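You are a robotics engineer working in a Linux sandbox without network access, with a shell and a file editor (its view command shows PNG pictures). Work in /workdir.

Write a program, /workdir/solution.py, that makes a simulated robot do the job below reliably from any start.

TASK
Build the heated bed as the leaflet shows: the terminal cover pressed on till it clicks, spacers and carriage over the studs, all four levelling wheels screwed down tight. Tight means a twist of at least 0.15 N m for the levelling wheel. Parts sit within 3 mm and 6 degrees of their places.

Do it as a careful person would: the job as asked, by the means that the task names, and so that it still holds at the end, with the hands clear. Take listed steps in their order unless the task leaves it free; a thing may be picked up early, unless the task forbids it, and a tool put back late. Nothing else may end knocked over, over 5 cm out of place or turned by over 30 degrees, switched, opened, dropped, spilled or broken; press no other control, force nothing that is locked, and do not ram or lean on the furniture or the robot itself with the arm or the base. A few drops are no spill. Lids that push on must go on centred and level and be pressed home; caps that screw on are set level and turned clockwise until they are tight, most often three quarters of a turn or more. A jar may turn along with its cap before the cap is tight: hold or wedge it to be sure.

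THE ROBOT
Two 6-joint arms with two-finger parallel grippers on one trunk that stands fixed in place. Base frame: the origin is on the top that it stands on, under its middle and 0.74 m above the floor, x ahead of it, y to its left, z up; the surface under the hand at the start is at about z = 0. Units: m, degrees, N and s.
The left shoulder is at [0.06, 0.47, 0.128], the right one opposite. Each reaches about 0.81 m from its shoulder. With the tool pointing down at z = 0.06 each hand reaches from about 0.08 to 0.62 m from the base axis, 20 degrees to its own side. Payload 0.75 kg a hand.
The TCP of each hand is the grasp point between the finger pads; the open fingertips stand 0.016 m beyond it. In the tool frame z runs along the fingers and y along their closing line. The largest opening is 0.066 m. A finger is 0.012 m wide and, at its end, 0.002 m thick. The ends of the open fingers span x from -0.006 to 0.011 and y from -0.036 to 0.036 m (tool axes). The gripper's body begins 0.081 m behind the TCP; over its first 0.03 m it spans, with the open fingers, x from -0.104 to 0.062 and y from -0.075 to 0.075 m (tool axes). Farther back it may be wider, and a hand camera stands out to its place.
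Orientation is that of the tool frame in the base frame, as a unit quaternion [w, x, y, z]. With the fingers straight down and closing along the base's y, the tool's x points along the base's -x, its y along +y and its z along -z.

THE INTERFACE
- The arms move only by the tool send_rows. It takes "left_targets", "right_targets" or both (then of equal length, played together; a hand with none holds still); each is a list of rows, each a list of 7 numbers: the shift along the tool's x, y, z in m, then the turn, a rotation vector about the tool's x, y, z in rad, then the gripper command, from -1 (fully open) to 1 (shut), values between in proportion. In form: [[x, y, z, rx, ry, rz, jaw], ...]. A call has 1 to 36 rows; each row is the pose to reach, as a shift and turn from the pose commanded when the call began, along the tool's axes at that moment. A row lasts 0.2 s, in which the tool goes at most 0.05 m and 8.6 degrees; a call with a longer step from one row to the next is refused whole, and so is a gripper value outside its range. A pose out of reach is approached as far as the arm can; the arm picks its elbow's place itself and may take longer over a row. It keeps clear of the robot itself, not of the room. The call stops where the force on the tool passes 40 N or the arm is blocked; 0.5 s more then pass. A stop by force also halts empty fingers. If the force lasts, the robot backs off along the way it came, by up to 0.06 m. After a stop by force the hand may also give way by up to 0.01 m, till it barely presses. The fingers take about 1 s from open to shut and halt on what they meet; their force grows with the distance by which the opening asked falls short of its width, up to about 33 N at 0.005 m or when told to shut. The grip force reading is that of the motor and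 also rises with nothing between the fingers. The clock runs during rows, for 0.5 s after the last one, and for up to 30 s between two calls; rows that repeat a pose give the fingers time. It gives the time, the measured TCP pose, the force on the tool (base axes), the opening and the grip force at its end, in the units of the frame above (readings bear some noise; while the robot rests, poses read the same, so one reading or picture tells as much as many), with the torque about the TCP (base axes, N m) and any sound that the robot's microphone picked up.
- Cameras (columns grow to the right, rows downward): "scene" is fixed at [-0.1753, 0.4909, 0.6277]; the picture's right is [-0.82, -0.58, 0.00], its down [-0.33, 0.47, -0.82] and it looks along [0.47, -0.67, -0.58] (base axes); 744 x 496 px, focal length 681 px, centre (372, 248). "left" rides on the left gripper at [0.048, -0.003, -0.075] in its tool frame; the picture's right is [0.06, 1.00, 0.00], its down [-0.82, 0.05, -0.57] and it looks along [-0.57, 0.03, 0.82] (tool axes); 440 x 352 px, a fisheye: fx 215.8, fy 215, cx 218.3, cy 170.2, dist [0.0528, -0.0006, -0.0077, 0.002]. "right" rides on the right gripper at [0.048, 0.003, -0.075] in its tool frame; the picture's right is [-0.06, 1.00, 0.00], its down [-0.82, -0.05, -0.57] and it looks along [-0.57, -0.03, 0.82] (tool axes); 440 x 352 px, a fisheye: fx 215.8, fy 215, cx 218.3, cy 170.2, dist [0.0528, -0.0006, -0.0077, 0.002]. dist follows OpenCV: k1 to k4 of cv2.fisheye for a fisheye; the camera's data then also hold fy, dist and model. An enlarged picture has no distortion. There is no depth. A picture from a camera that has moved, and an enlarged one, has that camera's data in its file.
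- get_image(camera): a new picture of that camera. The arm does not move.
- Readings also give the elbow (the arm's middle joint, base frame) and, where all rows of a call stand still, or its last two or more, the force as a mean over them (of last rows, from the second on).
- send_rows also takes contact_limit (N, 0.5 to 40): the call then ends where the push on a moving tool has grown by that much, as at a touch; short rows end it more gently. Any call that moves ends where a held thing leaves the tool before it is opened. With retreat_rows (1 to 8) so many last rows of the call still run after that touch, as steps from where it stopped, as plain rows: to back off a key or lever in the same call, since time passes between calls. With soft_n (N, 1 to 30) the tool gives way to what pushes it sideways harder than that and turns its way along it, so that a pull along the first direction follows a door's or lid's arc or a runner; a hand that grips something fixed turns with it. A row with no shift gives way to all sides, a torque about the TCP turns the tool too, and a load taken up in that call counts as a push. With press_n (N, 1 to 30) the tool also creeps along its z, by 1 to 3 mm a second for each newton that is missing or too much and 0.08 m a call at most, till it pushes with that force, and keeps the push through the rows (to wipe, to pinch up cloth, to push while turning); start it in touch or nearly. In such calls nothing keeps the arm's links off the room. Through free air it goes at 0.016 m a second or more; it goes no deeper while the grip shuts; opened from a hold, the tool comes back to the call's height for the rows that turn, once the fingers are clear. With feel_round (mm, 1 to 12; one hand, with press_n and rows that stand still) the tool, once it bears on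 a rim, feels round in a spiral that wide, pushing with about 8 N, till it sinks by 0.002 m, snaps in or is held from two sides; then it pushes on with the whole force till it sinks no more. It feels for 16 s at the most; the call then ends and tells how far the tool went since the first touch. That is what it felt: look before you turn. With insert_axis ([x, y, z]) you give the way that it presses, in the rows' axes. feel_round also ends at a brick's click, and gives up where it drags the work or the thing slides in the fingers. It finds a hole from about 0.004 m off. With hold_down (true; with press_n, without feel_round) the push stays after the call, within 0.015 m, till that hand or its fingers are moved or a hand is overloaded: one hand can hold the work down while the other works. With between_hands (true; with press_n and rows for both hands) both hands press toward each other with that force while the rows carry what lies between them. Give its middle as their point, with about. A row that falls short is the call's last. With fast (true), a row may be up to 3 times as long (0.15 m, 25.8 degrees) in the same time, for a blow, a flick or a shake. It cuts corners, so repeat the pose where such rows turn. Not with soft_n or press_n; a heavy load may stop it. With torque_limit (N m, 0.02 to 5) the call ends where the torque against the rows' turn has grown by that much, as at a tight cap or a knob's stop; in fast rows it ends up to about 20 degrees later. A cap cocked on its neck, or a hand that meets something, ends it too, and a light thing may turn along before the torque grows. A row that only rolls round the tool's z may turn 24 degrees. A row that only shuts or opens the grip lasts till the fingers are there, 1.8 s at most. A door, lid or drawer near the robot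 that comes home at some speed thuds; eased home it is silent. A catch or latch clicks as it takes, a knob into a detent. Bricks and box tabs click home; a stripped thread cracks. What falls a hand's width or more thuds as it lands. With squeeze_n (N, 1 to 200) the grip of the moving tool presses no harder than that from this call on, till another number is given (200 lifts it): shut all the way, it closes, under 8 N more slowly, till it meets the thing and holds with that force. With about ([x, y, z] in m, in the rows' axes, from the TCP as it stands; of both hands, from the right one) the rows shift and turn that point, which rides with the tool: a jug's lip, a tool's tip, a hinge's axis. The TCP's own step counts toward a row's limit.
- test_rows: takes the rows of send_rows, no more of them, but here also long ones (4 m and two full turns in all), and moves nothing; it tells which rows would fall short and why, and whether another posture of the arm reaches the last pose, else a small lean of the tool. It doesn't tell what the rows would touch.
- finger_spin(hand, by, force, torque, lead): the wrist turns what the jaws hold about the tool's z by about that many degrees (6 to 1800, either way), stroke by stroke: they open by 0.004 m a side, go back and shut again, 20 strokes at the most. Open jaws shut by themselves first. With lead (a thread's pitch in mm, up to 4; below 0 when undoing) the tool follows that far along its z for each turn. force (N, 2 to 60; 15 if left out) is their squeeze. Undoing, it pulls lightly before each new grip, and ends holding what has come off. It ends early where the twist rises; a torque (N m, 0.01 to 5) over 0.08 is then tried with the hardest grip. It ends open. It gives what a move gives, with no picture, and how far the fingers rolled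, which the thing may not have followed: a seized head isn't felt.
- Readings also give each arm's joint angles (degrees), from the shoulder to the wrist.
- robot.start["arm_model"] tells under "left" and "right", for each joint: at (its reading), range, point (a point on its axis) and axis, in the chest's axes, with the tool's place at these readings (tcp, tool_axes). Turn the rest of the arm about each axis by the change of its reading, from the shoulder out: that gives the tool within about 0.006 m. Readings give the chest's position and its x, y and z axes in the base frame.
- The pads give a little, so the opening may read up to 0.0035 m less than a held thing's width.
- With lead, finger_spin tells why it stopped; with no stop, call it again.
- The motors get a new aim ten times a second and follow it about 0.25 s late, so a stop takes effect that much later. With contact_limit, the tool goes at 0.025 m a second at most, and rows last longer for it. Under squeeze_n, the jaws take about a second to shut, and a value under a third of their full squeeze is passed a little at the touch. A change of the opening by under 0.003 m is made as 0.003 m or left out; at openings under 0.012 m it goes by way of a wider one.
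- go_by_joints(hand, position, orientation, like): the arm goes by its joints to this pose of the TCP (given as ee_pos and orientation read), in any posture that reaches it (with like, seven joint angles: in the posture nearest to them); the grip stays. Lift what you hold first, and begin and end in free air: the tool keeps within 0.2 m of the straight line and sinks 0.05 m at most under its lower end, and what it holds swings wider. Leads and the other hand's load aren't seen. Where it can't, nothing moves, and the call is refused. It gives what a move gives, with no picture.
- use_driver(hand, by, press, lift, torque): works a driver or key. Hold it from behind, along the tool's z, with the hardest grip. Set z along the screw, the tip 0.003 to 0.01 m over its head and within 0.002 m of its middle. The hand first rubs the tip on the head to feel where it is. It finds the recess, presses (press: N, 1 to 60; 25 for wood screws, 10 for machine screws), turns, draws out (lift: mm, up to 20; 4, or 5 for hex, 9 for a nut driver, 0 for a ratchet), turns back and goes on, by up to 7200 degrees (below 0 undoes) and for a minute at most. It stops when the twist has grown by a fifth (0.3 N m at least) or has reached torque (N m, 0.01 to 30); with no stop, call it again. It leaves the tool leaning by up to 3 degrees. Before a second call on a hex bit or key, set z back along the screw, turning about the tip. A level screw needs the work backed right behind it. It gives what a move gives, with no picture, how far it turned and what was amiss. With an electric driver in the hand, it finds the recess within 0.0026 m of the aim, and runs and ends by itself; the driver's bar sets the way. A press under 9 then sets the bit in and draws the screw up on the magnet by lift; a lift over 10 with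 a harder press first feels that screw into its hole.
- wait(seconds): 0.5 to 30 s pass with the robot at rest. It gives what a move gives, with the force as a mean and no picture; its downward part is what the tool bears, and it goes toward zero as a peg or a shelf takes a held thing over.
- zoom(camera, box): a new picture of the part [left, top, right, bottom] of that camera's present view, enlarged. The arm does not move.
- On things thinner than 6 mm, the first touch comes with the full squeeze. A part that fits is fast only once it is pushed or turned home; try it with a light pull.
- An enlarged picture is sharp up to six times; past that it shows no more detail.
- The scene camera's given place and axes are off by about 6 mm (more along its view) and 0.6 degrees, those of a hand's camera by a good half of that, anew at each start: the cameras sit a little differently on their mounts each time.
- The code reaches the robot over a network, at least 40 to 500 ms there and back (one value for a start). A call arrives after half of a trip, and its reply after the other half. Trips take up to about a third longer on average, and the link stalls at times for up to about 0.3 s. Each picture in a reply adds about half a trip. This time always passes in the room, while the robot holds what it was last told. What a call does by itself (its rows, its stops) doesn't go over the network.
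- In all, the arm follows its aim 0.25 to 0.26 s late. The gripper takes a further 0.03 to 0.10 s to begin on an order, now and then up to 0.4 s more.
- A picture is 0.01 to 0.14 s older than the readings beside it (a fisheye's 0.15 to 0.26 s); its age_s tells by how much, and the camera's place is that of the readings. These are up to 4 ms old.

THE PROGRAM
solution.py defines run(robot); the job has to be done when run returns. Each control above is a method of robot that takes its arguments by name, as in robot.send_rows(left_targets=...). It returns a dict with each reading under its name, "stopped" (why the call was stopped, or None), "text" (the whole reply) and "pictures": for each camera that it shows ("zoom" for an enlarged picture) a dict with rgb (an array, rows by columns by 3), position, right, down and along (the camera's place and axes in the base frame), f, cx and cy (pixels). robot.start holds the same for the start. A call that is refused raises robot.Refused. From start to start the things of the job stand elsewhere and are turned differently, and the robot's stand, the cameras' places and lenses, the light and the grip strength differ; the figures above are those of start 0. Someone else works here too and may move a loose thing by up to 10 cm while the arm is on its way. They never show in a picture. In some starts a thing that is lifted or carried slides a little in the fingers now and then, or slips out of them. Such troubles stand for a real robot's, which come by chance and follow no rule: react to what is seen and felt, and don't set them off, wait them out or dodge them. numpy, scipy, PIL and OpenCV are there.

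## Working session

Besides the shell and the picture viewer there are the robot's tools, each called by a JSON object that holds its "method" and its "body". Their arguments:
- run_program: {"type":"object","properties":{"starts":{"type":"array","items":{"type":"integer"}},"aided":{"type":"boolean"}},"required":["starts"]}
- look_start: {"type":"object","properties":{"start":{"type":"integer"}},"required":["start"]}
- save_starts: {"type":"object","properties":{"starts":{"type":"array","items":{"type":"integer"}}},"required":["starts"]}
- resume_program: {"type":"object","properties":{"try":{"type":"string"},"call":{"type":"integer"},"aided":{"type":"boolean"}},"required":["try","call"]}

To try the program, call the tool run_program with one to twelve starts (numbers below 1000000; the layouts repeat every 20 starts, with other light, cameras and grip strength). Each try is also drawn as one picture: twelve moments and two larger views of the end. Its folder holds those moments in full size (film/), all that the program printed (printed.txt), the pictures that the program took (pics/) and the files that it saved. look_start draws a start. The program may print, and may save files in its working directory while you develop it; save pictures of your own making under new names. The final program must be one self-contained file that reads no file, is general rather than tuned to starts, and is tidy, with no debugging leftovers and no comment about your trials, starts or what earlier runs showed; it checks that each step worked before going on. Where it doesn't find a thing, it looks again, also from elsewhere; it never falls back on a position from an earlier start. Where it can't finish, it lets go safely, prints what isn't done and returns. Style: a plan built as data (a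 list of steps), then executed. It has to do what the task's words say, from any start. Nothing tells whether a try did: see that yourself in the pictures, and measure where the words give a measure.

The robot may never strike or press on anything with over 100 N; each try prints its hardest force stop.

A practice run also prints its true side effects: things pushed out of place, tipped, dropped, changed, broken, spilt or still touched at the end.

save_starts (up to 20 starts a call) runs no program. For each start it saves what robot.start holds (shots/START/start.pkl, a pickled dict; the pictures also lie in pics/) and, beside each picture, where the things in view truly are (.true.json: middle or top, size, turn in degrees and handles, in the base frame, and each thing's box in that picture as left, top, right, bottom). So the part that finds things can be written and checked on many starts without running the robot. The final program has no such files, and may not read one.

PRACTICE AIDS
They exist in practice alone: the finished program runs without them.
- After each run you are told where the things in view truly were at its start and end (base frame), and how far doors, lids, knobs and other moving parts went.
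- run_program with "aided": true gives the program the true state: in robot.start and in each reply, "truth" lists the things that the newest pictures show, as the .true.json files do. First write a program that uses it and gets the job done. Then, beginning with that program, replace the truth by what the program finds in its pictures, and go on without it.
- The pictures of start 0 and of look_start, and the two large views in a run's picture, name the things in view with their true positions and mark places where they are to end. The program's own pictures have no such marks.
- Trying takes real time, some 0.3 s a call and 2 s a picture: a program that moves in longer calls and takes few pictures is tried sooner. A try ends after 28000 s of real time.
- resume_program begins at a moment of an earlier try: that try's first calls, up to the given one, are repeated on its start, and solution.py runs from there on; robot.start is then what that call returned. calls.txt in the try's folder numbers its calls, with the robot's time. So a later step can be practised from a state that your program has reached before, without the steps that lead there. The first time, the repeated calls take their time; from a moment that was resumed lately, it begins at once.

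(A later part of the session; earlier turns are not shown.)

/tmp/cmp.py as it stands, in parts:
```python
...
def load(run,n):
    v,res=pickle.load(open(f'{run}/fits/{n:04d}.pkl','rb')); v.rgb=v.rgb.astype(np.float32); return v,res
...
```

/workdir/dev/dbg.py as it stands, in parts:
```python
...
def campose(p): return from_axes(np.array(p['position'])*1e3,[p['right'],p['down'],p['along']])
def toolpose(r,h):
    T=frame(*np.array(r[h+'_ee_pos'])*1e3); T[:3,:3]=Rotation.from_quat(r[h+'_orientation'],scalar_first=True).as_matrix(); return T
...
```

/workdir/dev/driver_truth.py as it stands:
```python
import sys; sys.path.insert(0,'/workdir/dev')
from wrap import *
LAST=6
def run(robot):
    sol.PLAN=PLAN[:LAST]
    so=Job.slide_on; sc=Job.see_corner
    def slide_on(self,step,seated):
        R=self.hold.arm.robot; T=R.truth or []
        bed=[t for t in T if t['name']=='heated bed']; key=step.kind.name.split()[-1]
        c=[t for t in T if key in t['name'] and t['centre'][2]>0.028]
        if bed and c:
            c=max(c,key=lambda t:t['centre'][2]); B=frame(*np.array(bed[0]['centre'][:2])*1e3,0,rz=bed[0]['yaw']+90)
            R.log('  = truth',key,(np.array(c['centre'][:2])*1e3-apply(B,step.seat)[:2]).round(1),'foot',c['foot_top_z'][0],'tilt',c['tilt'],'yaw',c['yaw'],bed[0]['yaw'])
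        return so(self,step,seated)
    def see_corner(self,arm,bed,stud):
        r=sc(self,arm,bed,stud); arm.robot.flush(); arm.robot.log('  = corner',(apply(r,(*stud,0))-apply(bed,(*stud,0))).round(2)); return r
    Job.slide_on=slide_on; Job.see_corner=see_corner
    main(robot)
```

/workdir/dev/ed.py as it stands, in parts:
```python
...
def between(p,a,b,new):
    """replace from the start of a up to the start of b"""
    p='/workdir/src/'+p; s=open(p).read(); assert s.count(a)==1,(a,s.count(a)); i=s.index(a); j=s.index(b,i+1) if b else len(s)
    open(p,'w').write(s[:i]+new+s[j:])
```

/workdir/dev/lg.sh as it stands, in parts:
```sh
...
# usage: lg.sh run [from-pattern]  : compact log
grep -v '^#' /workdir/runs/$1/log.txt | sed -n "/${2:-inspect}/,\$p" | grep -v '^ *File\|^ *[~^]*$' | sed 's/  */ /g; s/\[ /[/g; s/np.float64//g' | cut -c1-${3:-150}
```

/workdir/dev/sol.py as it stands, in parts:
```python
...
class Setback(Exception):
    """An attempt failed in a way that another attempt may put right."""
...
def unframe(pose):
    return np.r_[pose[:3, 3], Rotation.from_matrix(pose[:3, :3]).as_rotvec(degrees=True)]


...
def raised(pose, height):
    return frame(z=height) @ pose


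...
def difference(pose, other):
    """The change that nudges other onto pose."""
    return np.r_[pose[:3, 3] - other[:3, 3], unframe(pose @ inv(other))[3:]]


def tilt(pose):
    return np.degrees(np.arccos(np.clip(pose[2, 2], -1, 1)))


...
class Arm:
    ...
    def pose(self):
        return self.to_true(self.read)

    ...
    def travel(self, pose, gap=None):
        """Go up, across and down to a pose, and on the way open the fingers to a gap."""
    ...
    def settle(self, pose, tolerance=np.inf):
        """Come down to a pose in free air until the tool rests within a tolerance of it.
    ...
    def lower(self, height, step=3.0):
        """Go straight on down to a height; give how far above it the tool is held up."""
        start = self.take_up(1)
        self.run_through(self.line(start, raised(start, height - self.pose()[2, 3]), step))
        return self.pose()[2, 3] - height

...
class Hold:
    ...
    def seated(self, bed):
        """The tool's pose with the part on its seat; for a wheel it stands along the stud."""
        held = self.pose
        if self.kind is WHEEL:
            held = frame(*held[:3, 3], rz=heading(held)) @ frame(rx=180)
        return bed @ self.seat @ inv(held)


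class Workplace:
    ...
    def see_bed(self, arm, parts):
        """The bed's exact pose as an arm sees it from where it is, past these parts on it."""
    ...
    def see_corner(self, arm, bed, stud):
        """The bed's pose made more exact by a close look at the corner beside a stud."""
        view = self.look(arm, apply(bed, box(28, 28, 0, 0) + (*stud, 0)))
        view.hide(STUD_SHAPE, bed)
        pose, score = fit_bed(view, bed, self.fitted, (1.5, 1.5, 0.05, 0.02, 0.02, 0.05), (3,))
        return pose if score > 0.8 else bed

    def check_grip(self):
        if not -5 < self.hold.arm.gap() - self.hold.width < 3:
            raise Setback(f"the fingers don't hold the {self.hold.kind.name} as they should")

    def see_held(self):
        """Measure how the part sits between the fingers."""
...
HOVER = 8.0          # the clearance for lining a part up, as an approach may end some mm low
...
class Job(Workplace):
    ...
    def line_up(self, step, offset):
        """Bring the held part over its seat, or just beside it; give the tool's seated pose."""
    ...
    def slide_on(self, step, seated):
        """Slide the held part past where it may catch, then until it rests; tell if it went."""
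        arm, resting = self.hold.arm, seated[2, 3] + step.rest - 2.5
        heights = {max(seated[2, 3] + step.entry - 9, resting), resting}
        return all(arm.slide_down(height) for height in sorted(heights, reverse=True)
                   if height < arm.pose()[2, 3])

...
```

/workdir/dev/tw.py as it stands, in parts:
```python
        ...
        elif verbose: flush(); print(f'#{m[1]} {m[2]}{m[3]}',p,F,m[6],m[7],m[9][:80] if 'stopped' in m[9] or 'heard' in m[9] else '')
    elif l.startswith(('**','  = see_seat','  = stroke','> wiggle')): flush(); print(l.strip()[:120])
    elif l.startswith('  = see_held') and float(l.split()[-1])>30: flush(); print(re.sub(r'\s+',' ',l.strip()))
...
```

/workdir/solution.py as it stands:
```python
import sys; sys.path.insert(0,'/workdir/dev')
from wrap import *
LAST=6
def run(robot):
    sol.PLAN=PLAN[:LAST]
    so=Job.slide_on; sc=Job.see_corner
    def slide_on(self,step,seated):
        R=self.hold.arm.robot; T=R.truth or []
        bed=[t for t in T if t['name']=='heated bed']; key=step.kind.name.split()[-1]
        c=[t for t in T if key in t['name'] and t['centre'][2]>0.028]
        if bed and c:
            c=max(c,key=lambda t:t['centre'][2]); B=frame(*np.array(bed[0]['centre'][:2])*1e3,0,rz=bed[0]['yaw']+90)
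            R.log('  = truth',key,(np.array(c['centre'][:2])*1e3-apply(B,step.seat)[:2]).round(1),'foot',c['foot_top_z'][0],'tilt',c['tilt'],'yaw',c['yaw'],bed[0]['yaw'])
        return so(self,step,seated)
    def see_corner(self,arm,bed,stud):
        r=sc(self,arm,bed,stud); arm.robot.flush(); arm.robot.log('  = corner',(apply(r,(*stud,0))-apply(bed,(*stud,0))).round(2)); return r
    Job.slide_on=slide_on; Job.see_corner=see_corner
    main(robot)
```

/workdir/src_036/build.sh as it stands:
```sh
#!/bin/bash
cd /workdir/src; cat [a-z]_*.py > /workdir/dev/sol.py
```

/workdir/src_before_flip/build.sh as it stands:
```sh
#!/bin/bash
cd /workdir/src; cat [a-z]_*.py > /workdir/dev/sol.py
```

```bash
cd /workdir && sed -n '/put the carriage/,$p' runs/039_start23/log.txt | sed 's/  */ /g' | cut -c1-170 | head -60
```

```text
===== put the carriage over the studs
> inspect carriage
#295 t=533 send_rows R4 [ 393. -108.2 95.6] F [-0.4 -0.1 -3.6] Tz 0.02 gap 30.0 0.1
#296 t=538 send_rows R21 [ 282.3 -361.5 251.3] F [3.9 2.8 3.6] Tz -0.07 gap 30.0 0.0
#297 t=542 send_rows L16 [386.6 134.2 149.9] F [-5.3 5.9 -1.8] Tz 0.07 gap 65.6 0.0
#298 get_image camera=left
#299 zoom camera=left box=[121, 12, 306, 189]
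 fit#299 carriage n=6 score=1.00 [388.4 122.3 18.7] d [-1.6 -1.7 -1.3 -0.2 0.2 -4.4] tilt 0.3
 = plan left lean -20 cost 2.2 direct True closing [ 1. 0.06 -0. ] 0.1s
> pick_up carriage left 
#300 t=548 send_rows L17 [388.4 120.8 88.2] F [ 2. -2. 1.6] Tz 0.01 gap 58.2 0.0
#301 t=550 send_rows L8 [388.9 121.4 63.3] F [ 1.9 -0.8 2.5] Tz -0.07 gap 58.2 0.1
 = settle 1 [-0.8 -0.6 4.4 -0.9 0.2 -0.3]
#302 zoom camera=left box=[77, 0, 368, 179]
 fit#302 carriage n=2 score=0.89 [390.2 123.3 18.8] d [ 1.7 1. 0.1 0.1 -0.2 0. ] tilt 0.1
#303 t=553 send_rows L8 [390.5 122.5 47.5] F [ 0.8 -1.5 2.7] Tz 0.04 gap 58.2 0.1
 = settle 1 [-0.9 -0.4 -1.2 -0.1 0.2 -0.2]
#304 t=555 send_rows L5 [392.6 122.9 33.9] F [ 0.7 -1.1 2.7] Tz -0.02 gap 58.2 0.1
 = lower 0.7 F 2.7
#305 t=557 send_rows L3 squeeze_n=40 [391.3 122.4 33.6] F [ 1.1 -1. 0.7] Tz 0.04 gap 44.2 25.0
#306 t=558 send_rows L4 [391.4 122.5 52.3] F [ 0.9 0.8 -5.3] Tz -0.02 gap 44.2 24.9
#307 zoom camera=left box=[53, 0, 383, 208]
 fit#307 carriage n=1 score=0.92 [ 3.9 0.1 13. ] d [-0.4 0.1 -0.6 -0.6 0.4 -0.2] tilt 160.0
 = see_held [ 3.9 0.1 13. ] axis [-0.34 -0.01 -0.94] gap 44.2
> line_up carriage
#308 t=563 send_rows L14 [353.6 -53.8 102.1] F [-7.6 11.8 -3.7] Tz -0.01 gap 44.2 24.8
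#309 t=565 send_rows L8 [353.8 -56.1 78.6] F [ 1.3 -1.5 1.8] Tz 0.0 gap 44.2 25.1
 = settle 1 [-0. -0. -4.8 0.7 -0. 0.4]
#310 zoom camera=left box=[52, 0, 386, 209]
 fit#310 carriage n=1 score=0.92 [ 3.9 0.1 12.8] d [ 0. -0. -0.2 -0.3 -0.1 0. ] tilt 160.1
 = see_held [ 3.9 0.1 12.8] axis [-0.34 -0.01 -0.94] gap 44.2
#311 zoom camera=left box=[86, 0, 359, 165]
 fit#311 mat n=3 score=1.00 [351.2 -57.7 13.1] d [-0.7 -1.2 0.1 -0. -0. -0. ] tilt 0.0
#312 t=568 send_rows L8 [355.4 -57.9 76.8] F [ 0.8 -0.1 1.8] Tz -0.05 gap 44.2 25.0
#313 t=571 send_rows L9 [354.1 -56.4 76.3] F [ 1. -1.2 1.1] Tz -0.03 gap 44.2 25.4
#314 t=573 send_rows L8 [353.4 -57.1 78. ] F [ 1.6 -0.6 2. ] Tz -0.13 gap 44.2 25.0
 = settle 3 [ 0.2 0.3 1.7 0.1 -0. 0.1]
#315 t=575 send_rows L3 [353.8 -57.9 69.5] F [ 1.3 -0.3 1.8] Tz 0.03 gap 44.2 24.4
 = lower -1.3 F 1.8
#316 zoom camera=left box=[52, 0, 386, 209]
 fit#316 carriage n=1 score=0.94 [ 4.1 0.1 12.6] d [ 0.1 0. -0.2 -0.4 -0.2 -0.2] tilt 160.3
 = see_held [ 4.1 0.1 12.6] axis [-0.34 -0.02 -0.94] gap 44.2
#317 zoom camera=left box=[75, 0, 369, 171]
 fit#317 mat n=3 score=1.00 [351.3 -57.5 13.1] d [ 0.1 0.1 0.1 0. -0. 0. ] tilt 0.0
#318 t=578 send_rows L9 [353.7 -57.8 75.5] F [0. 1.1 1.5] Tz -0.07 gap 44.2 24.9
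 = settle 1 [ 0.4 -0.3 -0.7 0.2 -0. -0.2]
#319 t=580 send_rows L2 [353. -57.7 69.8] F [ 0.5 -1.6 0.3] Tz -0.02 gap 44.2 24.9
 = lower -0.9 F 0.3
#320 zoom camera=left box=[52, 0, 387, 210]
 fit#320 carriage n=1 score=0.93 [ 4.1 0.1 12.6] d [-0. -0.1 -0. -0.1 -0.1 0. ] tilt 160.5
 = see_held [ 4.1 0.1 12.6] axis [-0.33 -0.02 -0.94] gap 44.2
#321 t=583 send_rows L9 [354.1 -56.6 76.3] F [ 0.6 -0.8 2.6] Tz 0.02 gap 44.2 25.0
#322 t=585 send_rows L8 [352. -57.9 75.6] F [0.4 2.1 1.2] Tz -0.06 gap 44.2 25.2
#323 t=587 send_rows L8 [354. -56.1 78.7] F [ 0.5 -0.3 1.4] Tz -0.07 gap 18.6 0.0 stopped in row 8 (left hand): the held thing left the tool; the commanded pose is now th
** SAY put the carriage over the studs: stopped in row 8 (left hand): the held thing left the tool; the commanded pose is now the measured one
#324 t=588 send_rows L3 [352.1 -56.7 87.1] F [-1.8 2.2 -3.9] Tz -0.03 gap 0.0 18.6
> let_go
#325 t=589 send_rows L1 [352.4 -57.4 83.8] F [ 5.1 -6. 1.4] Tz -0.02 gap 0.0 19.1
#326 t=591 send_rows L3 [350.5 -56.3 85.1] F [-1.2 4.5 -3.3] Tz 0.1 gap 58.4 0.0
#327 t=593 send_rows L6 [351.2 -59.2 126.6] F [ 0.7 -1.6 -3.2] Tz -0.09 gap 58.4 0.0
```

```bash
cd /workdir && PYTHONPATH=dev python3 - <<'EOF'
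from ed import *
between('h_job.py',"    def line_up(self, step, offset):","    def slide_on(",'''    def line_up(self, step, offset):
        """Bring the held part over its seat, or just beside it; give the tool's seated pose."""
        hold, arm, bed = self.hold, self.hold.arm, self.bed
        arm.travel(raised(hold.seated(bed), step.entry + 35))
        arm.settle(raised(hold.seated(bed), step.entry + 15))
        for attempt in range(6):
            self.check_grip()
            self.see_held()
            if 180 - tilt(hold.pose) > hold.kind.steepest + 3:
                raise Setback(f"the {hold.kind.name} has tilted in the fingers")
            if attempt < 2:
                bed = self.see_bed(arm, self.fitted)
                if hold.kind.is_round:
                    bed = self.see_corner(arm, bed, step.seat[:2])
                bed = offset @ bed
            miss = difference(arm.pose() @ hold.pose, bed @ hold.seat)
            is_aligned = norm(miss[:2]) < 0.7 and (hold.kind.is_round or abs(miss[5]) < 0.7)
            if attempt and is_aligned or miss[2] < step.entry:   # once on, it can't go sideways
                break
            arm.settle(raised(hold.seated(bed), step.entry + HOVER), 0.55)
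            arm.lower(hold.seated(bed)[2, 3] + step.entry + 2.5)
        return hold.seated(bed)

''')
EOF
./build.sh; awk 'length>100' dev/sol.py; sed -i 's/^LAST=6/LAST=10/' dev/driver_truth.py; cp dev/driver_truth.py solution.py
```

```text
(no output)
```

{"method": "run_program", "body": {"starts": [43,17,18], "aided": true}}

```text
start 43: the program ran to its end; ended at 1717 s after 1074 calls; force stops 0; side effects: none; picture: runs/040_start43/film.png
truly, at the start (base frame, m): silicone spacer middle [0.301, 0.223, 0.009], turned 175.0 degrees; silicone spacer middle [0.25, -0.061, 0.019], turned -4.0 degrees; silicone spacer middle [0.203, 0.128, 0.009], turned 62.0 degrees; silicone spacer middle [0.184, -0.183, 0.009], turned 31.0 degrees; bed carriage middle [0.39, 0.12, 0.019], turned -84.0 degrees; terminal cover middle [0.245, -0.237, 0.017], turned -173.0 degrees; levelling wheel middle [0.335, -0.172, 0.016], turned 56.0 degrees; levelling wheel middle [0.318, -0.28, 0.016], turned -67.0 degrees; levelling wheel middle [0.452, -0.202, 0.016], turned -81.0 degrees; levelling wheel middle [0.452, -0.13, 0.016], turned -33.0 degrees; heated bed middle [0.35, -0.06, 0.027], turned -90.0 degrees; bed kit board middle [0.35, -0.06, 0.008], turned -90.0 degrees; heated bed leaflet middle [0.617, -0.04, 0.133], turned -84.0 degrees; folded teal t-shirt middle [0.322, -0.5, 0.052], turned -90.0 degrees; folded teal t-shirt middle [0.333, -0.501, 0.031], turned -89.0 degrees; folded teal t-shirt middle [0.324, -0.498, 0.01], turned -91.0 degrees
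truly, at the end (base frame, m): silicone spacer middle [0.393, -0.108, 0.023], turned 31.0 degrees; silicone spacer middle [0.314, -0.107, 0.023], turned 70.0 degrees; silicone spacer middle [0.313, -0.012, 0.023], turned -75.0 degrees; bed carriage middle [0.353, -0.06, 0.04], turned -90.0 degrees; terminal cover middle [0.399, -0.06, 0.02], turned 90.0 degrees; levelling wheel middle [0.313, -0.108, 0.04], turned 138.0 degrees; levelling wheel middle [0.393, -0.012, 0.04], turned -148.0 degrees; levelling wheel middle [0.313, -0.012, 0.04], turned -47.0 degrees; levelling wheel middle [0.393, -0.108, 0.04], turned 178.0 degrees; teal t-shirt middle [0.365, 0.423, 0.039], its own corners (two of the hem, then the upper outer ends) [[0.361, 0.343, 0.006], [0.342, 0.419, 0.005], [0.464, 0.44, 0.005], [0.292, 0.363, 0.007]], the middle of its top edge [0.418, 0.514, 0.005], 17% lying open; folded teal t-shirt middle [0.322, -0.5, 0.052], turned -90.0 degrees; washing tub middle [0.375, 0.415, 0.03], turned 0.0 degrees; folded teal t-shirt middle [0.333, -0.501, 0.031], turned -89.0 degrees; folded teal t-shirt middle [0.324, -0.498, 0.01], turned -91.0 degrees; heated bed middle [0.353, -0.06, 0.027], turned -90.0 degrees; bed kit board middle [0.352, -0.059, 0.008], turned -90.0 degrees
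The bed is built.

start 17: the program ran to its end; ended at 1653 s after 1160 calls; force stops 0; side effects: none; picture: runs/040_start17/film.png
truly, at the start (base frame, m): silicone spacer middle [0.245, 0.227, 0.008], turned 179.0 degrees; silicone spacer middle [0.211, -0.186, 0.009], turned -60.0 degrees; silicone spacer middle [0.279, -0.23, 0.019], turned 146.0 degrees; silicone spacer middle [0.23, -0.251, 0.019], turned -103.0 degrees; bed carriage middle [0.356, 0.094, 0.019], turned 146.0 degrees; terminal cover middle [0.244, -0.146, 0.017], turned 3.0 degrees; levelling wheel middle [0.446, -0.053, 0.016], turned -166.0 degrees; levelling wheel middle [0.318, -0.28, 0.016], turned -67.0 degrees; levelling wheel middle [0.344, -0.213, 0.016], turned 2.0 degrees; levelling wheel middle [0.464, -0.279, 0.016], turned -172.0 degrees; heated bed middle [0.35, -0.06, 0.027], turned -90.0 degrees; bed kit board middle [0.35, -0.06, 0.008], turned -90.0 degrees; heated bed leaflet middle [0.642, -0.035, 0.133], turned -92.0 degrees; folded teal t-shirt middle [0.322, -0.5, 0.052], turned -90.0 degrees; folded teal t-shirt middle [0.333, -0.501, 0.031], turned -89.0 degrees; teal t-shirt middle [0.365, 0.423, 0.039], its own corners (two of the hem, then the upper outer ends) [[0.361, 0.343, 0.006], [0.342, 0.419, 0.005], [0.464, 0.44, 0.005], [0.292, 0.363, 0.007]], the middle of its top edge [0.418, 0.514, 0.005], 17% lying open
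truly, at the end (base frame, m): silicone spacer middle [0.391, -0.108, 0.023], turned -125.0 degrees; silicone spacer middle [0.313, -0.012, 0.023], turned -72.0 degrees; silicone spacer middle [0.312, -0.107, 0.023], turned -2.0 degrees; silicone spacer middle [0.392, -0.013, 0.023], turned -95.0 degrees; bed carriage middle [0.352, -0.06, 0.04], turned 89.0 degrees; terminal cover middle [0.398, -0.061, 0.02], turned -91.0 degrees; levelling wheel middle [0.313, -0.011, 0.04], turned -147.0 degrees; levelling wheel middle [0.393, -0.013, 0.04], turned -133.0 degrees; levelling wheel middle [0.311, -0.107, 0.04], turned 93.0 degrees; levelling wheel middle [0.391, -0.109, 0.04], turned 48.0 degrees; teal t-shirt middle [0.365, 0.423, 0.039], its own corners (two of the hem, then the upper outer ends) [[0.361, 0.343, 0.006], [0.342, 0.419, 0.005], [0.464, 0.44, 0.005], [0.292, 0.363, 0.007]], the middle of its top edge [0.418, 0.514, 0.005], 17% lying open; folded teal t-shirt middle [0.322, -0.5, 0.052], turned -90.0 degrees; washing tub middle [0.375, 0.415, 0.03], turned 0.0 degrees; folded teal t-shirt middle [0.333, -0.501, 0.031], turned -89.0 degrees; folded teal t-shirt middle [0.324, -0.498, 0.01], turned -91.0 degrees; heated bed middle [0.352, -0.06, 0.027], turned -91.0 degrees
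put a spacer over stud 2: the spacer has been moved
The bed is built.

start 18: the program ran to its end; ended at 1939 s after 1238 calls; force stops 0; side effects: none; picture: runs/040_start18/film.png
truly, at the start (base frame, m): silicone spacer middle [0.228, 0.196, 0.019], turned 11.0 degrees; silicone spacer middle [0.216, 0.011, 0.009], turned 152.0 degrees; silicone spacer middle [0.198, 0.131, 0.009], turned 93.0 degrees; silicone spacer middle [0.294, 0.033, 0.019], turned 28.0 degrees; bed carriage middle [0.419, 0.144, 0.019], turned 94.0 degrees; terminal cover middle [0.227, -0.178, 0.017], turned 178.0 degrees; levelling wheel middle [0.33, -0.2, 0.016], turned -90.0 degrees; levelling wheel middle [0.379, -0.26, 0.016], turned -178.0 degrees; levelling wheel middle [0.415, -0.2, 0.016], turned -44.0 degrees; levelling wheel middle [0.445, -0.119, 0.016], turned -112.0 degrees; heated bed middle [0.35, -0.06, 0.027], turned -90.0 degrees; bed kit board middle [0.35, -0.06, 0.008], turned -90.0 degrees; heated bed leaflet middle [0.599, -0.156, 0.133], turned -87.0 degrees; teal t-shirt middle [0.365, 0.423, 0.039], its own corners (two of the hem, then the upper outer ends) [[0.361, 0.343, 0.006], [0.342, 0.419, 0.005], [0.464, 0.44, 0.005], [0.292, 0.363, 0.007]], the middle of its top edge [0.418, 0.514, 0.005], 17% lying open; washing tub middle [0.375, 0.415, 0.03], turned 0.0 degrees; folded teal t-shirt middle [0.322, -0.5, 0.052], turned -90.0 degrees
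truly, at the end (base frame, m): silicone spacer middle [0.392, -0.109, 0.023], turned -63.0 degrees; silicone spacer middle [0.313, -0.012, 0.023], turned -66.0 degrees; silicone spacer middle [0.312, -0.109, 0.023], turned -118.0 degrees; bed carriage middle [0.353, -0.061, 0.04], turned 90.0 degrees; terminal cover middle [0.399, -0.061, 0.02], turned 90.0 degrees; levelling wheel middle [0.393, -0.013, 0.04], turned -158.0 degrees; levelling wheel middle [0.313, -0.109, 0.04], turned -42.0 degrees; levelling wheel middle [0.313, -0.013, 0.04], turned -44.0 degrees; levelling wheel middle [0.393, -0.109, 0.04], turned 59.0 degrees; teal t-shirt middle [0.365, 0.423, 0.039], its own corners (two of the hem, then the upper outer ends) [[0.361, 0.343, 0.006], [0.342, 0.419, 0.005], [0.464, 0.44, 0.005], [0.292, 0.363, 0.007]], the middle of its top edge [0.418, 0.514, 0.005], 17% lying open; folded teal t-shirt middle [0.322, -0.5, 0.052], turned -90.0 degrees; washing tub middle [0.375, 0.415, 0.03], turned 0.0 degrees; folded teal t-shirt middle [0.333, -0.501, 0.031], turned -89.0 degrees; folded teal t-shirt middle [0.324, -0.498, 0.01], turned -91.0 degrees; heated bed middle [0.353, -0.061, 0.027], turned -90.0 degrees; bed kit board middle [0.352, -0.06, 0.008], turned -90.0 degrees
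put a spacer over stud 4: the spacer has been moved
put a spacer over stud 4: the spacer has been moved
The bed is built.
```

```bash
cd /workdir && ls runs | tail -5 && md5sum solution.py dev/driver_truth.py dev/sol.py && python3 dev/lu.py runs/040*/log.txt | grep -v "cover\|space"; grep -h "= truth\|= corner" runs/040*/log.txt | sed 's/  */ /g' | tr '\n' ' ' | sed 's/= corner//g; s/ = truth/ ==>/g; s/ -90.0 /\n/g; s/ -89.0 /\n/g; s/ -91.0 /\n/g' | grep "wheel\|carriage"
```

```text
039_start34
039_start43
040_start17
040_start18
040_start43
0b4785770833a8f3eea05bf766022bab  solution.py
0b4785770833a8f3eea05bf766022bab  dev/driver_truth.py
3f412a9960052b2df7f2a97e2ac6e828  dev/sol.py
040_start17 carri l -20 held [-0.8 -6.3] pitch 0.1 st [4] bed [0.5 0.2] z 12.9 -2.8/0.5 1.8/1.4 2.6/6.7
040_start17 wheel r   0 held [ 0.  -0.7] pitch -0.6 st [1, 3, 7, 3] bed [-0.3 -0.1] z 14.3 -1.0/1.8 1.8/2.4 0.2/2.8 -0.8/0.9 6.9/8.6 W 2.3/6.8
040_start17 wheel r   0 held [ 0.  -0.8] pitch 0.0 st [1] bed [-0.3  0.3] z 13.6 -0.4/2.7 2.6/6.6 2.7/12.1
040_start17 wheel r   0 held [ 0.  -0.6] pitch -0.0 st [6, 2, 3, 3] bed [-0.2 -0.1] z 13.6 -0.7/2.3 -0.8/1.7 1.3/2.2 0.3/2.0 2.3/9.5 2.4/10.8
040_start17 wheel r   0 held [ 0.1 -1.2] pitch 0.0 st [3, 2] bed [0.5 0. ] z 13.4 0.1/3.0 0.3/2.8 2.8/10.0 3.0/13.0
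040_start18 carri l -20 held [ 0.4 -1.6] pitch 0.7 st [2, 4, 2, 4, 3, 3] bed [-0.3  0.3] z 13.3 -0.8/1.9 -0.4/2.0 1.8/1.3 0.4/1.3 -0.1/1.9 0.5/2.5 8.1/10.9 W
040_start18 carri l -20 held [ 0.4 -2. ] pitch -0.5 st [7, 1, 6, 3, 7, 6] bed [-0.1  0.2] z 13.2 1.5/1.4 1.5/1.6 1.2/2.7 0.1/1.7 0.5/2.4 0.5/2.9 -1.7/1.1 3.8/8.4
040_start18 wheel r   0 held [-1.   0.1] pitch 0.0 st [1, 4, 3, 2] bed [0.3 0. ] z 13.6 2.0/2.8 0.2/2.6 0.1/2.7 0.5/2.9 2.0/10.3 2.2/10.8
040_start18 wheel r   0 held [ 0.  -0.3] pitch 0.0 st [2] bed [-0.3  0.2] z 13.7 -0.5/3.2 2.1/7.7 2.3/12.6
040_start18 wheel r   0 held [-1.4 -1.1] pitch 0.0 st [3, 5] bed [0.1 0.3] z 13.9 0.0/2.6 -0.9/1.5 6.6/12.0 W 2.1/8.8
040_start18 wheel r   0 held [-1.2 -0.3] pitch 0.0 st [3, 1, 3, 2, 1] bed [-0.3 -0.2] z 13.7 -0.3/2.7 0.1/1.9 0.6/2.5 0.3/2.7 0.7/2.0 2.1/9.3 2.2/11.9
040_start43 carri l -20 held [-0.3 -0.6] pitch 0.1 st [3] bed [0.5 0. ] z 13.9 1.9/2.2 8.5/12.6 W 3.7/1.7
040_start43 wheel r   0 held [0.6 1.5] pitch -1.1 st [2, 2, 3] bed [-0.1 -0.3] z 13.4 0.3/2.7 0.7/3.1 -0.7/2.4 2.4/7.2 2.6/11.5
040_start43 wheel r   0 held [-0.4 -0.4] pitch 0.0 st [3] bed [0.2 0.7] z 14.0 -1.0/2.2 2.2/7.2 2.3/11.4
040_start43 wheel r   0 held [1.  7.1] pitch -0.6 st [3, 1, 5] bed [-0.2 -0.2] z 13.8 -0.7/2.6 0.8/2.5 -0.1/4.8 6.5/12.9 W 2.1/10.4
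040_start43 wheel r   0 held [ 0.  -1.5] pitch -0.0 st [5, 2] bed [-0.2  0.5] z 13.4 -0.8/2.3 -0.1/3.5 6.8/13.5 W 2.4/11.9
 ==> carriage [0. 1.] foot 0.043 tilt 1 yaw 90.0
  [0.31 0.24 0. ]   [0.23 0.22 0. ]  ==> wheel [1. 0.] foot 0.046 tilt 0 yaw -109.0
  [-0.4 -0.12 0. ]   [-0.48 -0.12 0. ]  ==> wheel [-0.2 -0.7] foot 0.046 tilt 1 yaw 115.0
  [-0.26 0.16 0. ]   [-0.17 0.25 0. ]  ==> wheel [0. 0.] foot 0.047 tilt 0 yaw -124.0
  [ 0.28 -0.36 0. ]   [ 0.84 -0.26 0. ]  ==> wheel [1.8 0.7] foot 0.046 tilt 0 yaw 71.0
 ==> carriage [ 3. -1.] foot 0.046 tilt 1 yaw 90.0
 ==> carriage [1. 0.] foot 0.046 tilt 1 yaw 89.0
  [0.19 0.26 0. ]   [0.14 0.15 0. ]  ==> wheel [ 0.2 -0.3] foot 0.047 tilt 0 yaw -140.0
  [-0.28 -0.05 0. ]   [-0.28 -0.08 0. ]  ==> wheel [-0.2 0.3] foot 0.046 tilt 0 yaw -20.0
  [-0.05 0.24 0. ]   [-0.07 0.1 0. ]  ==> wheel [0. 0.] foot 0.046 tilt 0 yaw -19.0
  [ 0.13 -0.36 0. ]   [ 0.22 -0.27 0. ]  ==> wheel [-0.2 -0.3] foot 0.048 tilt 0 yaw 85.0
 ==> carriage [2. 0.] foot 0.046 tilt 1 yaw
-90.0   [0.29 0.03 0. ]   [0.16 0.11 0. ]  ==> wheel [1. 0.] foot 0.044 tilt 1 yaw -123.0
  [-0.3 0.07 0. ]   [-0.09 0.03 0. ]  ==> wheel [-1.2 -0.7] foot 0.045 tilt 0 yaw 160.0
  [-0.15 0.19 0. ]   [-0.12 0.16 0. ]  ==> wheel [1. 1.] foot 0.042 tilt 1 yaw -19.0
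  [ 0.07 -0.19 -0. ]   [ 0.1 -0.26 0. ]  ==> wheel [-0.2 -0.3] foot 0.047 tilt 0 yaw -155.0
```

```bash
cd /workdir && cat dev/tw.py; for r in 43 17 18; do echo "== $r"; grep -h "= stroke\|= see_seat\|=====" runs/040_start$r/log.txt | sed 's/np.float64//g; s/  */ /g' | tr '\n' ' ' | sed 's/===== /\n/g; s/ = stroke//g' | grep wheel; done
```

```text
"""compact view of the wheel strokes in a log: tw.py RUN [stud] [v]"""
import sys,re
on=False; row=[]; want=sys.argv[2] if len(sys.argv)>2 else ''; verbose=len(sys.argv)>3
def flush():
    if row: print('    '+' '.join(row)); row.clear()
for l in open(f'/workdir/runs/{sys.argv[1]}/log.txt'):
    m=re.match(r'#(\d+) t=\d+ send_rows ([LR])(\d+) .*?\[(.*?)\] F \[(.*?)\] Tz (\S+) gap (\S+) (\S+)(.*)',l)
    if l.startswith('====='): flush(); on='wheel' in l and want in l; on and print(l.strip())
    if not on: continue
    if m:
        p=[float(x) for x in m[4].split()]; F=[float(x) for x in m[5].split()]
        if p[2]>64 or p[2]<40: continue
        if m[3]=='2' and float(m[7])<40:
            row.append(f'{float(m[6])*100:.0f}'+(f'({F[0]:.0f},{F[1]:.0f},{F[2]:.0f})' if verbose else '')+(' STOP' if 'stopped' in m[9] else ''))
        elif verbose: flush(); print(f'#{m[1]} {m[2]}{m[3]}',p,F,m[6],m[7],m[9][:80] if 'stopped' in m[9] or 'heard' in m[9] else '')
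    elif l.startswith(('**','  = see_seat','  = stroke','> wiggle')): flush(); print(l.strip()[:120])
    elif l.startswith('  = see_held') and float(l.split()[-1])>30: flush(); print(re.sub(r'\s+',' ',l.strip()))
flush()
== 43
screw a wheel down on stud 1  146 False  306 False  286 False  306 False  306 False  112 True  12 True  = see_seat -0.2 
screw a wheel down on stud 2  306 False  306 False  286 False  306 False  258 True  6 True  = see_seat 0.1 
screw a wheel down on stud 3  306 False  286 False  306 False  306 False  258 True  12 True  = see_seat 0.0 
screw a wheel down on stud 4  66 False  306 False  306 False  286 False  306 False  192 True  12 True  = see_seat -0.5 
== 17
screw a wheel down on stud 1  146 False  306 False  286 False  306 False  306 False  118 True  6 True  = see_seat 0.2 
screw a wheel down on stud 2  306 False  306 False  306 False  286 False  258 True  12 True  = see_seat 0.8 
screw a wheel down on stud 3  226 False  286 False  306 False  306 False  286 False  58 True  12 True  = see_seat 0.0 
screw a wheel down on stud 4  86 False  286 False  306 False  306 False  286 False  192 True  6 True  = see_seat 0.1 
== 18
screw a wheel down on stud 1  146 False  306 False  286 False  306 False  306 False  112 True  12 True  = see_seat 0.0 
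screw a wheel down on stud 2  306 False  306 False  306 False  286 False  258 True  6 True  = see_seat 0.0 
screw a wheel down on stud 3  206 False  306 False  306 False  286 False  306 False  58 True  6 True  = see_seat -0.0 
screw a wheel down on stud 4  86 False  286 False  306 False  306 False  286 False  198 True  6 True  = see_seat -0.2 
```

```bash
cd /workdir && cat > /tmp/miss.py <<'EOF'
"""lateral shift between the end of settle and the end of the following lower, per line_up"""
import sys,re,numpy as np
num=lambda s:np.array([float(x) for x in s.split()])
allv=[];pairs=[]
for f in sys.argv[1:]:
    L=open(f).read().split('\n'); on=False
    for i,l in enumerate(L):
        if l.startswith('> line_up'): on=True; kind=l.split()[-1]; rows=[]; last=None; st=None
        if not on: continue
        m=re.match(r'#\d+ t=\d+ send_rows ([LR])\d+ .*?\[(.*?)\]',l)
        if m: last=num(m[2]); side=m[1]
        m=re.search(r'= settle \d+ \[(.*?)\]',l)
        if m: st=(last,num(m[1]))
        if '= lower' in l and st is not None: rows.append(((last-st[0])[:2],st[1])); st=None
        if '= truth' in l or l.startswith('**'):
            on=False
            allv+=[r[0] for r in rows]; pairs+=[(a[0],b[0]) for a,b in zip(rows,rows[1:])]
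            if len(rows)>=4: print(f.split('/')[1],kind[:5],side,*[f'({r[0][0]:.1f},{r[0][1]:.1f}|{r[1][5]:.1f})' for r in rows])
a=np.array(pairs); print('rms',np.sqrt((np.array(allv)**2).mean(0)),'corr of successive',np.corrcoef(a[:,0].ravel(),a[:,1].ravel())[0,1],len(a))
EOF
python3 /tmp/miss.py runs/039*/log.txt runs/040*/log.txt; sed -n '/put the carriage/,/truth/p' runs/040_start18/log.txt | sed 's/  */ /g' | cut -c1-130 | grep -v zoom | tail -42
```

```text
039_start23 space L (-0.1,-0.4|0.1) (0.1,-0.6|0.0) (0.0,-0.3|-0.0) (0.2,-0.5|-0.1) (0.4,-0.9|0.1) (0.2,-0.3|0.0)
039_start3 space R (-0.3,-0.3|0.1) (0.4,0.6|0.1) (-0.2,-0.4|-0.2) (-0.3,-0.7|-0.2) (0.3,-0.5|-0.1)
039_start3 carri L (-0.1,0.2|-0.2) (0.1,-0.2|-0.2) (-0.1,-0.3|0.1) (0.5,-0.3|-0.0) (-0.3,0.2|-0.1) (0.1,-0.4|-0.1)
039_start34 space R (0.3,0.4|-0.3) (0.7,0.5|0.1) (0.6,0.0|-0.0) (0.0,0.0|-0.3)
039_start34 carri L (0.2,-0.7|-0.0) (0.0,0.2|-0.1) (-0.2,0.1|-0.1) (-0.2,-0.5|0.1) (0.0,-0.4|-0.4)
039_start43 space R (0.3,-0.2|0.0) (0.6,0.7|0.1) (-0.8,-0.9|0.1) (-0.1,-0.5|0.1) (0.7,0.0|-0.3)
039_start43 space L (-0.4,-0.1|0.1) (-0.1,-0.7|-0.0) (0.4,-0.8|-0.1) (-0.3,0.3|-0.1) (-0.3,0.1|-0.0) (-0.6,-0.4|-0.0)
040_start17 space R (-0.8,-1.1|0.0) (0.3,0.4|-0.2) (-0.6,-0.6|0.2) (0.5,0.4|-0.1)
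040_start17 wheel R (0.2,-0.5|-0.2) (1.1,1.3|-0.1) (1.6,0.1|0.0) (0.4,-0.6|-0.1)
040_start17 wheel R (0.7,0.0|-0.1) (0.2,-0.3|-0.1) (-0.1,-0.4|-0.2) (-0.3,-0.8|0.1)
040_start18 space R (0.5,0.8|0.0) (0.4,0.6|-0.2) (0.5,0.5|0.1) (-0.2,-0.1|-0.0)
040_start18 space L (0.5,-0.8|-0.1) (0.3,-0.9|0.0) (-0.2,0.3|-0.0) (0.3,0.0|0.2) (-0.1,0.0|-0.1) (0.2,-0.1|0.0)
040_start18 space L (0.2,-0.8|0.1) (0.2,-0.6|-0.1) (0.3,-0.1|-0.2) (0.3,-0.3|0.0) (0.6,-0.5|-0.0) (0.3,-0.7|-0.0)
040_start18 carri L (0.1,0.4|-0.2) (-0.1,0.1|-0.0) (0.2,-0.4|-0.1) (0.0,-0.3|0.1) (0.6,-0.6|0.0) (0.5,-0.2|0.2)
040_start18 carri L (0.5,-0.5|-0.2) (0.1,-0.1|0.2) (0.3,-0.5|0.2) (0.3,-0.8|-0.1) (0.0,-0.1|0.0) (-0.1,-0.6|0.1)
040_start18 wheel R (0.5,0.0|-0.3) (-0.1,0.1|0.3) (0.9,0.6|-0.0) (0.1,-0.1|-0.2)
040_start18 wheel R (0.1,-0.4|0.5) (0.6,0.1|-0.1) (0.7,0.6|-0.0) (0.0,-0.2|0.1) (0.2,-0.2|-0.3)
040_start43 space L (-0.4,0.3|-0.1) (-0.3,0.0|-0.1) (-0.7,0.0|0.0) (0.2,-0.9|-0.1) (-0.6,-0.2|0.1) (-0.7,0.3|0.0)
rms [0.39792455 0.45181869] corr of successive 0.26679232395818675 98
 = see_held [ 4. -0.1 11.5] axis [-0.34 -0.01 -0.94] gap 44.1
 fit#407 mat n=3 score=1.00 [359.2 -62. 13.3] d [-0.3 0.3 0.3 -0.1 0. 0. ] tilt 0.1
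#408 t=731 send_rows L9 [354.4 -52.1 73.6] F [-3.6 6. 0.1] Tz -0.01 gap 44.1 32.9
#409 t=734 send_rows L8 [356.2 -55.1 76.9] F [-0.1 -0.3 1. ] Tz 0.02 gap 44.1 33.3
#410 t=736 send_rows L8 [355.8 -55.6 77. ] F [ 0.8 -1.7 3.1] Tz 0.07 gap 44.1 33.2
#411 t=738 send_rows L8 [355.8 -55. 77.7] F [ 0.9 -1.2 2.1] Tz -0.11 gap 44.1 32.3
 = settle 4 [ 0.5 -0.3 1.5 0.1 -0.1 -0. ]
#412 t=739 send_rows L3 [355.7 -54.9 70.3] F [0.6 0.7 2. ] Tz -0.05 gap 44.1 33.8
 = lower -0.4 F 2.0
 fit#413 carriage n=1 score=0.88 [ 4. -0.1 11.4] d [-0. -0. -0. -0.1 -0.2 0. ] tilt 160.4
 = see_held [ 4. -0.1 11.4] axis [-0.34 -0.02 -0.94] gap 44.1
#414 t=742 send_rows L9 [354.5 -54.1 74.6] F [-2.1 3.6 0.1] Tz -0.02 gap 44.1 32.5
#415 t=745 send_rows L8 [355.8 -55.1 75.8] F [-1.3 2.8 1.4] Tz -0.07 gap 44.1 32.8
 = settle 2 [ 0.4 -0.3 -0.4 -0. -0.1 -0.1]
#416 t=746 send_rows L2 [356. -55.5 72.5] F [ 0.1 -0.2 1.3] Tz -0.06 gap 44.1 32.6
 = lower 1.8 F 1.3
 fit#417 carriage n=1 score=0.89 [ 4. -0.1 11.5] d [ 0. -0. 0. -0.1 -0.2 0. ] tilt 160.5
 = see_held [ 4. -0.1 11.5] axis [-0.33 -0.02 -0.94] gap 44.1
#418 t=749 send_rows L9 [355.3 -55.4 77. ] F [ 1.4 -1.4 2.3] Tz -0.08 gap 44.1 32.5
#419 t=751 send_rows L8 [355.7 -54.3 76.8] F [ 0.9 -1.4 1.3] Tz -0.02 gap 44.1 33.3
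#420 t=753 send_rows L8 [355.9 -55.6 77. ] F [ 1. -0.1 2.1] Tz 0.03 gap 44.1 33.4
#421 t=756 send_rows L8 [355.5 -54.8 76.2] F [ 0.6 -1.3 1.8] Tz 0.0 gap 44.1 32.9
 = settle 4 [ 0.1 0. -0. -0.1 0. 0.1]
#422 t=757 send_rows L2 [355.5 -55.1 71.1] F [ 0.2 -2. 1.3] Tz 0.07 gap 44.1 32.8
 = lower 0.4 F 1.3
 fit#423 carriage n=1 score=0.85 [ 4. -0.1 11.5] d [-0. 0. 0. -0. -0. 0.] tilt 160.6
 = see_held [ 4. -0.1 11.5] axis [-0.33 -0.02 -0.94] gap 44.1
#424 t=760 send_rows L9 [356.2 -54.3 75.7] F [ 0.7 -0.2 1. ] Tz -0.02 gap 44.1 32.7
#425 t=762 send_rows L8 [353.5 -56.2 75.9] F [0.2 0.2 1.8] Tz -0.08 gap 44.1 33.2
#426 t=764 send_rows L8 [355.1 -54.3 76.6] F [-0.3 0.6 1.9] Tz 0.01 gap 44.1 32.9
 = settle 3 [-0.3 0.5 0.3 0.1 0.3 0. ]
#427 t=766 send_rows L2 [355.7 -54.9 70.6] F [ 1.3 -1.3 1.9] Tz 0.06 gap 44.1 32.8
 = lower -0.1 F 1.9
 fit#428 carriage n=1 score=0.87 [ 4. -0.2 11.5] d [ 0. -0. 0. -0. -0.1 0. ] tilt 160.7
 = see_held [ 4. -0.2 11.5] axis [-0.33 -0.02 -0.94] gap 44.1
#429 t=768 send_rows L9 [356.5 -54.5 75.6] F [1.2 0.3 2.5] Tz -0.1 gap 44.1 32.5
#430 t=771 send_rows L8 [355. -54. 76.1] F [ 1. -2.4 1.8] Tz -0.08 gap 44.1 32.8
#431 t=773 send_rows L8 [355.6 -54.8 77.5] F [ 0.9 -0.9 2.8] Tz 0.01 gap 44.1 33.3
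 = settle 3 [ 0.2 0. 1.3 -0.2 -0. 0.2]
#432 t=774 send_rows L3 [356.1 -55. 71.2] F [ 1.6 -2.2 2.5] Tz 0.04 gap 44.1 32.2
 = lower 0.5 F 2.5
 = truth carriage [ 3. -1.] foot 0.046 tilt 1 yaw 90.0 -90.0
```

```bash
cd /workdir && cat > /tmp/ckd.py <<'EOF'
import sys,glob,pickle; sys.path.insert(0,'/workdir/dev')
from dbg import *
for run in sys.argv[1:]:
    for f in sorted(glob.glob(run+'/ck/*.pkl'),key=lambda f:int(f.split('/')[-1][:-4]))[1:8]:
        J=pickle.load(open(f,'rb'))
        for a in J.arms:
            d=difference(a.read,toolpose(a.reading,a.side))
            if abs(d).max()>1e-6: print(run[-7:],f.split('/')[-1],a.side,d, a.reading[a.side+'_orientation'])
EOF
python3 /tmp/ckd.py runs/040*
```

```text
start17 104.pkl right [-0.08 -0.2   0.18  0.06 -0.08 -0.02] [-0.025, -0.016, 0.999, -0.022]
start17 145.pkl right [ 0.05 -0.11  0.17  0.11  0.03 -0.  ] [0.039, -0.508, 0.859, 0.041]
start17 187.pkl right [ 0.06  0.76  0.17 -0.17  0.15  0.04] [0.015, 0.991, 0.132, -0.018]
start17 219.pkl right [ 0.41  0.12  0.28 -0.04  0.05 -0.03] [0.028, 0.872, -0.489, 0.001]
start17 289.pkl right [-0.18 -0.07 -0.04 -0.02 -0.12  0.08] [-0.013, 0.264, 0.964, -0.02]
start17 321.pkl left [ 0.67  0.91 -0.16 -0.05 -0.1   0.07] [0.108, 0.695, 0.704, -0.096]
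start17 560.pkl right [ 0.27 -0.01 -0.22  0.16 -0.06 -0.03] [-0.014, -0.395, 0.919, -0.011]
start18 101.pkl right [-0.02  0.05  0.16  0.03  0.01  0.08] [-0.025, 0.005, 1.0, -0.009]
start18 145.pkl right [ 0.15  0.08 -0.05 -0.12  0.01  0.07] [0.056, -0.387, 0.92, 0.04]
start18 178.pkl right [ 0.28  0.05  0.2  -0.1  -0.04 -0.03] [-0.009, 0.967, 0.253, -0.022]
start18 271.pkl left [ 0.34 -1.16 -0.09 -0.21  0.04  0.05] [0.005, 0.969, -0.246, -0.019]
start18 384.pkl right [-0.04  0.18  0.44 -0.05 -0.03  0.03] [-0.101, 0.267, 0.958, 0.014]
start18 489.pkl left [ 0.93  0.27 -0.36 -0.04 -0.21 -0.01] [0.096, 0.685, 0.707, -0.151]
start18 686.pkl right [ 0.18 -0.27 -0.04 -0.17 -0.02 -0.01] [-0.015, -0.374, 0.927, 0.002]
start43 101.pkl right [-0.02  0.65  0.55 -0.11 -0.21  0.07] [-0.008, 0.024, 1.0, -0.012]
start43 132.pkl right [ 0.24  0.3  -0.29 -0.11  0.02  0.04] [0.074, -0.478, 0.875, 0.02]
start43 170.pkl right [ 0.2   0.5   0.03  0.14 -0.01  0.03] [0.007, 0.994, 0.107, 0.005]
start43 244.pkl left [ 1.29 -0.55 -0.09 -0.07  0.1   0.02] [-0.008, 1.0, 0.013, -0.005]
start43 306.pkl right [ 0.18  0.26 -0.    0.03  0.03 -0.01] [-0.001, 0.288, 0.957, -0.02]
start43 339.pkl left [ 1.12  0.27 -0.15 -0.13  0.02 -0.  ] [0.101, 0.693, 0.702, -0.13]
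start43 527.pkl right [ 0.13 -0.   -0.25 -0.11 -0.02  0.02] [0.01, -0.356, 0.934, -0.005]
```

```bash
cd /workdir && cat > /tmp/ckd2.py <<'EOF'
import sys,glob,pickle,re,json; sys.path.insert(0,'/workdir/dev')
from dbg import *
for run in sys.argv[1:]:
    J=pickle.load(open(sorted(glob.glob(run+'/ck/*.pkl'))[1],'rb')); M={a.side:a.read_mount for a in J.arms}
    pics=[f for f in sorted(glob.glob(run+'/pics/*.json'),key=lambda f:int(f.split('/')[-1].split('_')[0])) if not f.split('/')[-1].startswith('000') and 'true' not in f]
    k=0; last={}; D={'left':[],'right':[]}
    for l in open(run+'/log.txt'):
        m=re.match(r'#\d+ t=\d+ send_rows ([LR])(\d+) .*?\[(.*?)\]',l)
        if m: last['left' if m[1]=='L' else 'right']=(np.array([float(x) for x in m[3].split()]),int(m[2]))
        m=re.match(r'#\d+ (zoom|get_image) camera=(\w+)',l)
        if m:
            T=campose(json.load(open(pics[k])))@inv(M[m[2]]); k+=1
            D[m[2]].append(np.r_[T[:3,:3].T@(T[:3,3]-last[m[2]][0]),T[:3,3]-last[m[2]][0]])
    for s in D: d=np.array(D[s]); print(run[-7:],s,len(d),'median tool frame',np.median(d[:,:3],0),'mad',np.median(abs(d-np.median(d,0)),0)[:3],'mount',unframe(M[s]))
EOF
python3 /tmp/ckd2.py runs/040* runs/039*
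```

```text
start17 left 27 median tool frame [0.51 0.27 0.07] mad [0.36 0.23 0.16] mount [ 47.12  -2.44 -74.02 -27.96 -26.61  83.71]
start17 right 182 median tool frame [ 0.14 -0.36 -0.02] mad [0.15 0.17 0.13] mount [ 47.68   3.38 -75.18 -26.7  -28.56  90.24]
start18 left 69 median tool frame [0.22 0.77 0.49] mad [0.46 0.19 0.21] mount [ 47.62  -3.24 -74.41 -27.99 -26.57  83.61]
start18 right 169 median tool frame [ 0.12  0.05 -0.02] mad [0.25 0.19 0.14] mount [ 47.93   2.82 -75.   -26.91 -28.59  90.28]
start43 left 45 median tool frame [1.   0.55 0.18] mad [0.38 0.14 0.16] mount [ 47.22  -3.09 -74.2  -28.04 -26.43  83.68]
start43 right 155 median tool frame [ 0.06 -0.16  0.2 ] mad [0.19 0.12 0.15] mount [ 47.94   2.97 -75.2  -26.91 -28.55  90.29]
start23 left 39 median tool frame [0.77 0.07 0.  ] mad [0.34 0.31 0.17] mount [ 47.27  -2.78 -74.2  -28.09 -26.44  83.6 ]
start23 right 67 median tool frame [ 0.05 -0.15 -0.26] mad [0.12 0.15 0.21] mount [ 47.88   3.03 -74.61 -26.96 -28.53  90.13]
_start3 left 39 median tool frame [ 0.65 -0.43 -0.05] mad [0.23 0.26 0.19] mount [ 47.68  -2.39 -74.19 -28.02 -26.42  83.51]
_start3 right 56 median tool frame [-0.02 -0.14  0.07] mad [0.23 0.23 0.09] mount [ 48.03   3.23 -74.99 -26.82 -28.55  90.2 ]
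start34 left 43 median tool frame [ 0.04  0.6  -0.12] mad [0.28 0.18 0.14] mount [ 47.67  -3.6  -74.   -28.02 -26.33  83.62]
start34 right 55 median tool frame [ 0.01 -0.07  0.05] mad [0.15 0.13 0.12] mount [ 47.83   2.97 -75.09 -26.81 -28.47  90.26]
start43 left 44 median tool frame [0.52 0.3  0.31] mad [0.42 0.35 0.19] mount [ 47.22  -3.09 -74.2  -28.04 -26.43  83.68]
start43 right 60 median tool frame [-0.08 -0.13  0.2 ] mad [0.21 0.16 0.17] mount [ 47.94   2.97 -75.2  -26.91 -28.55  90.29]
```

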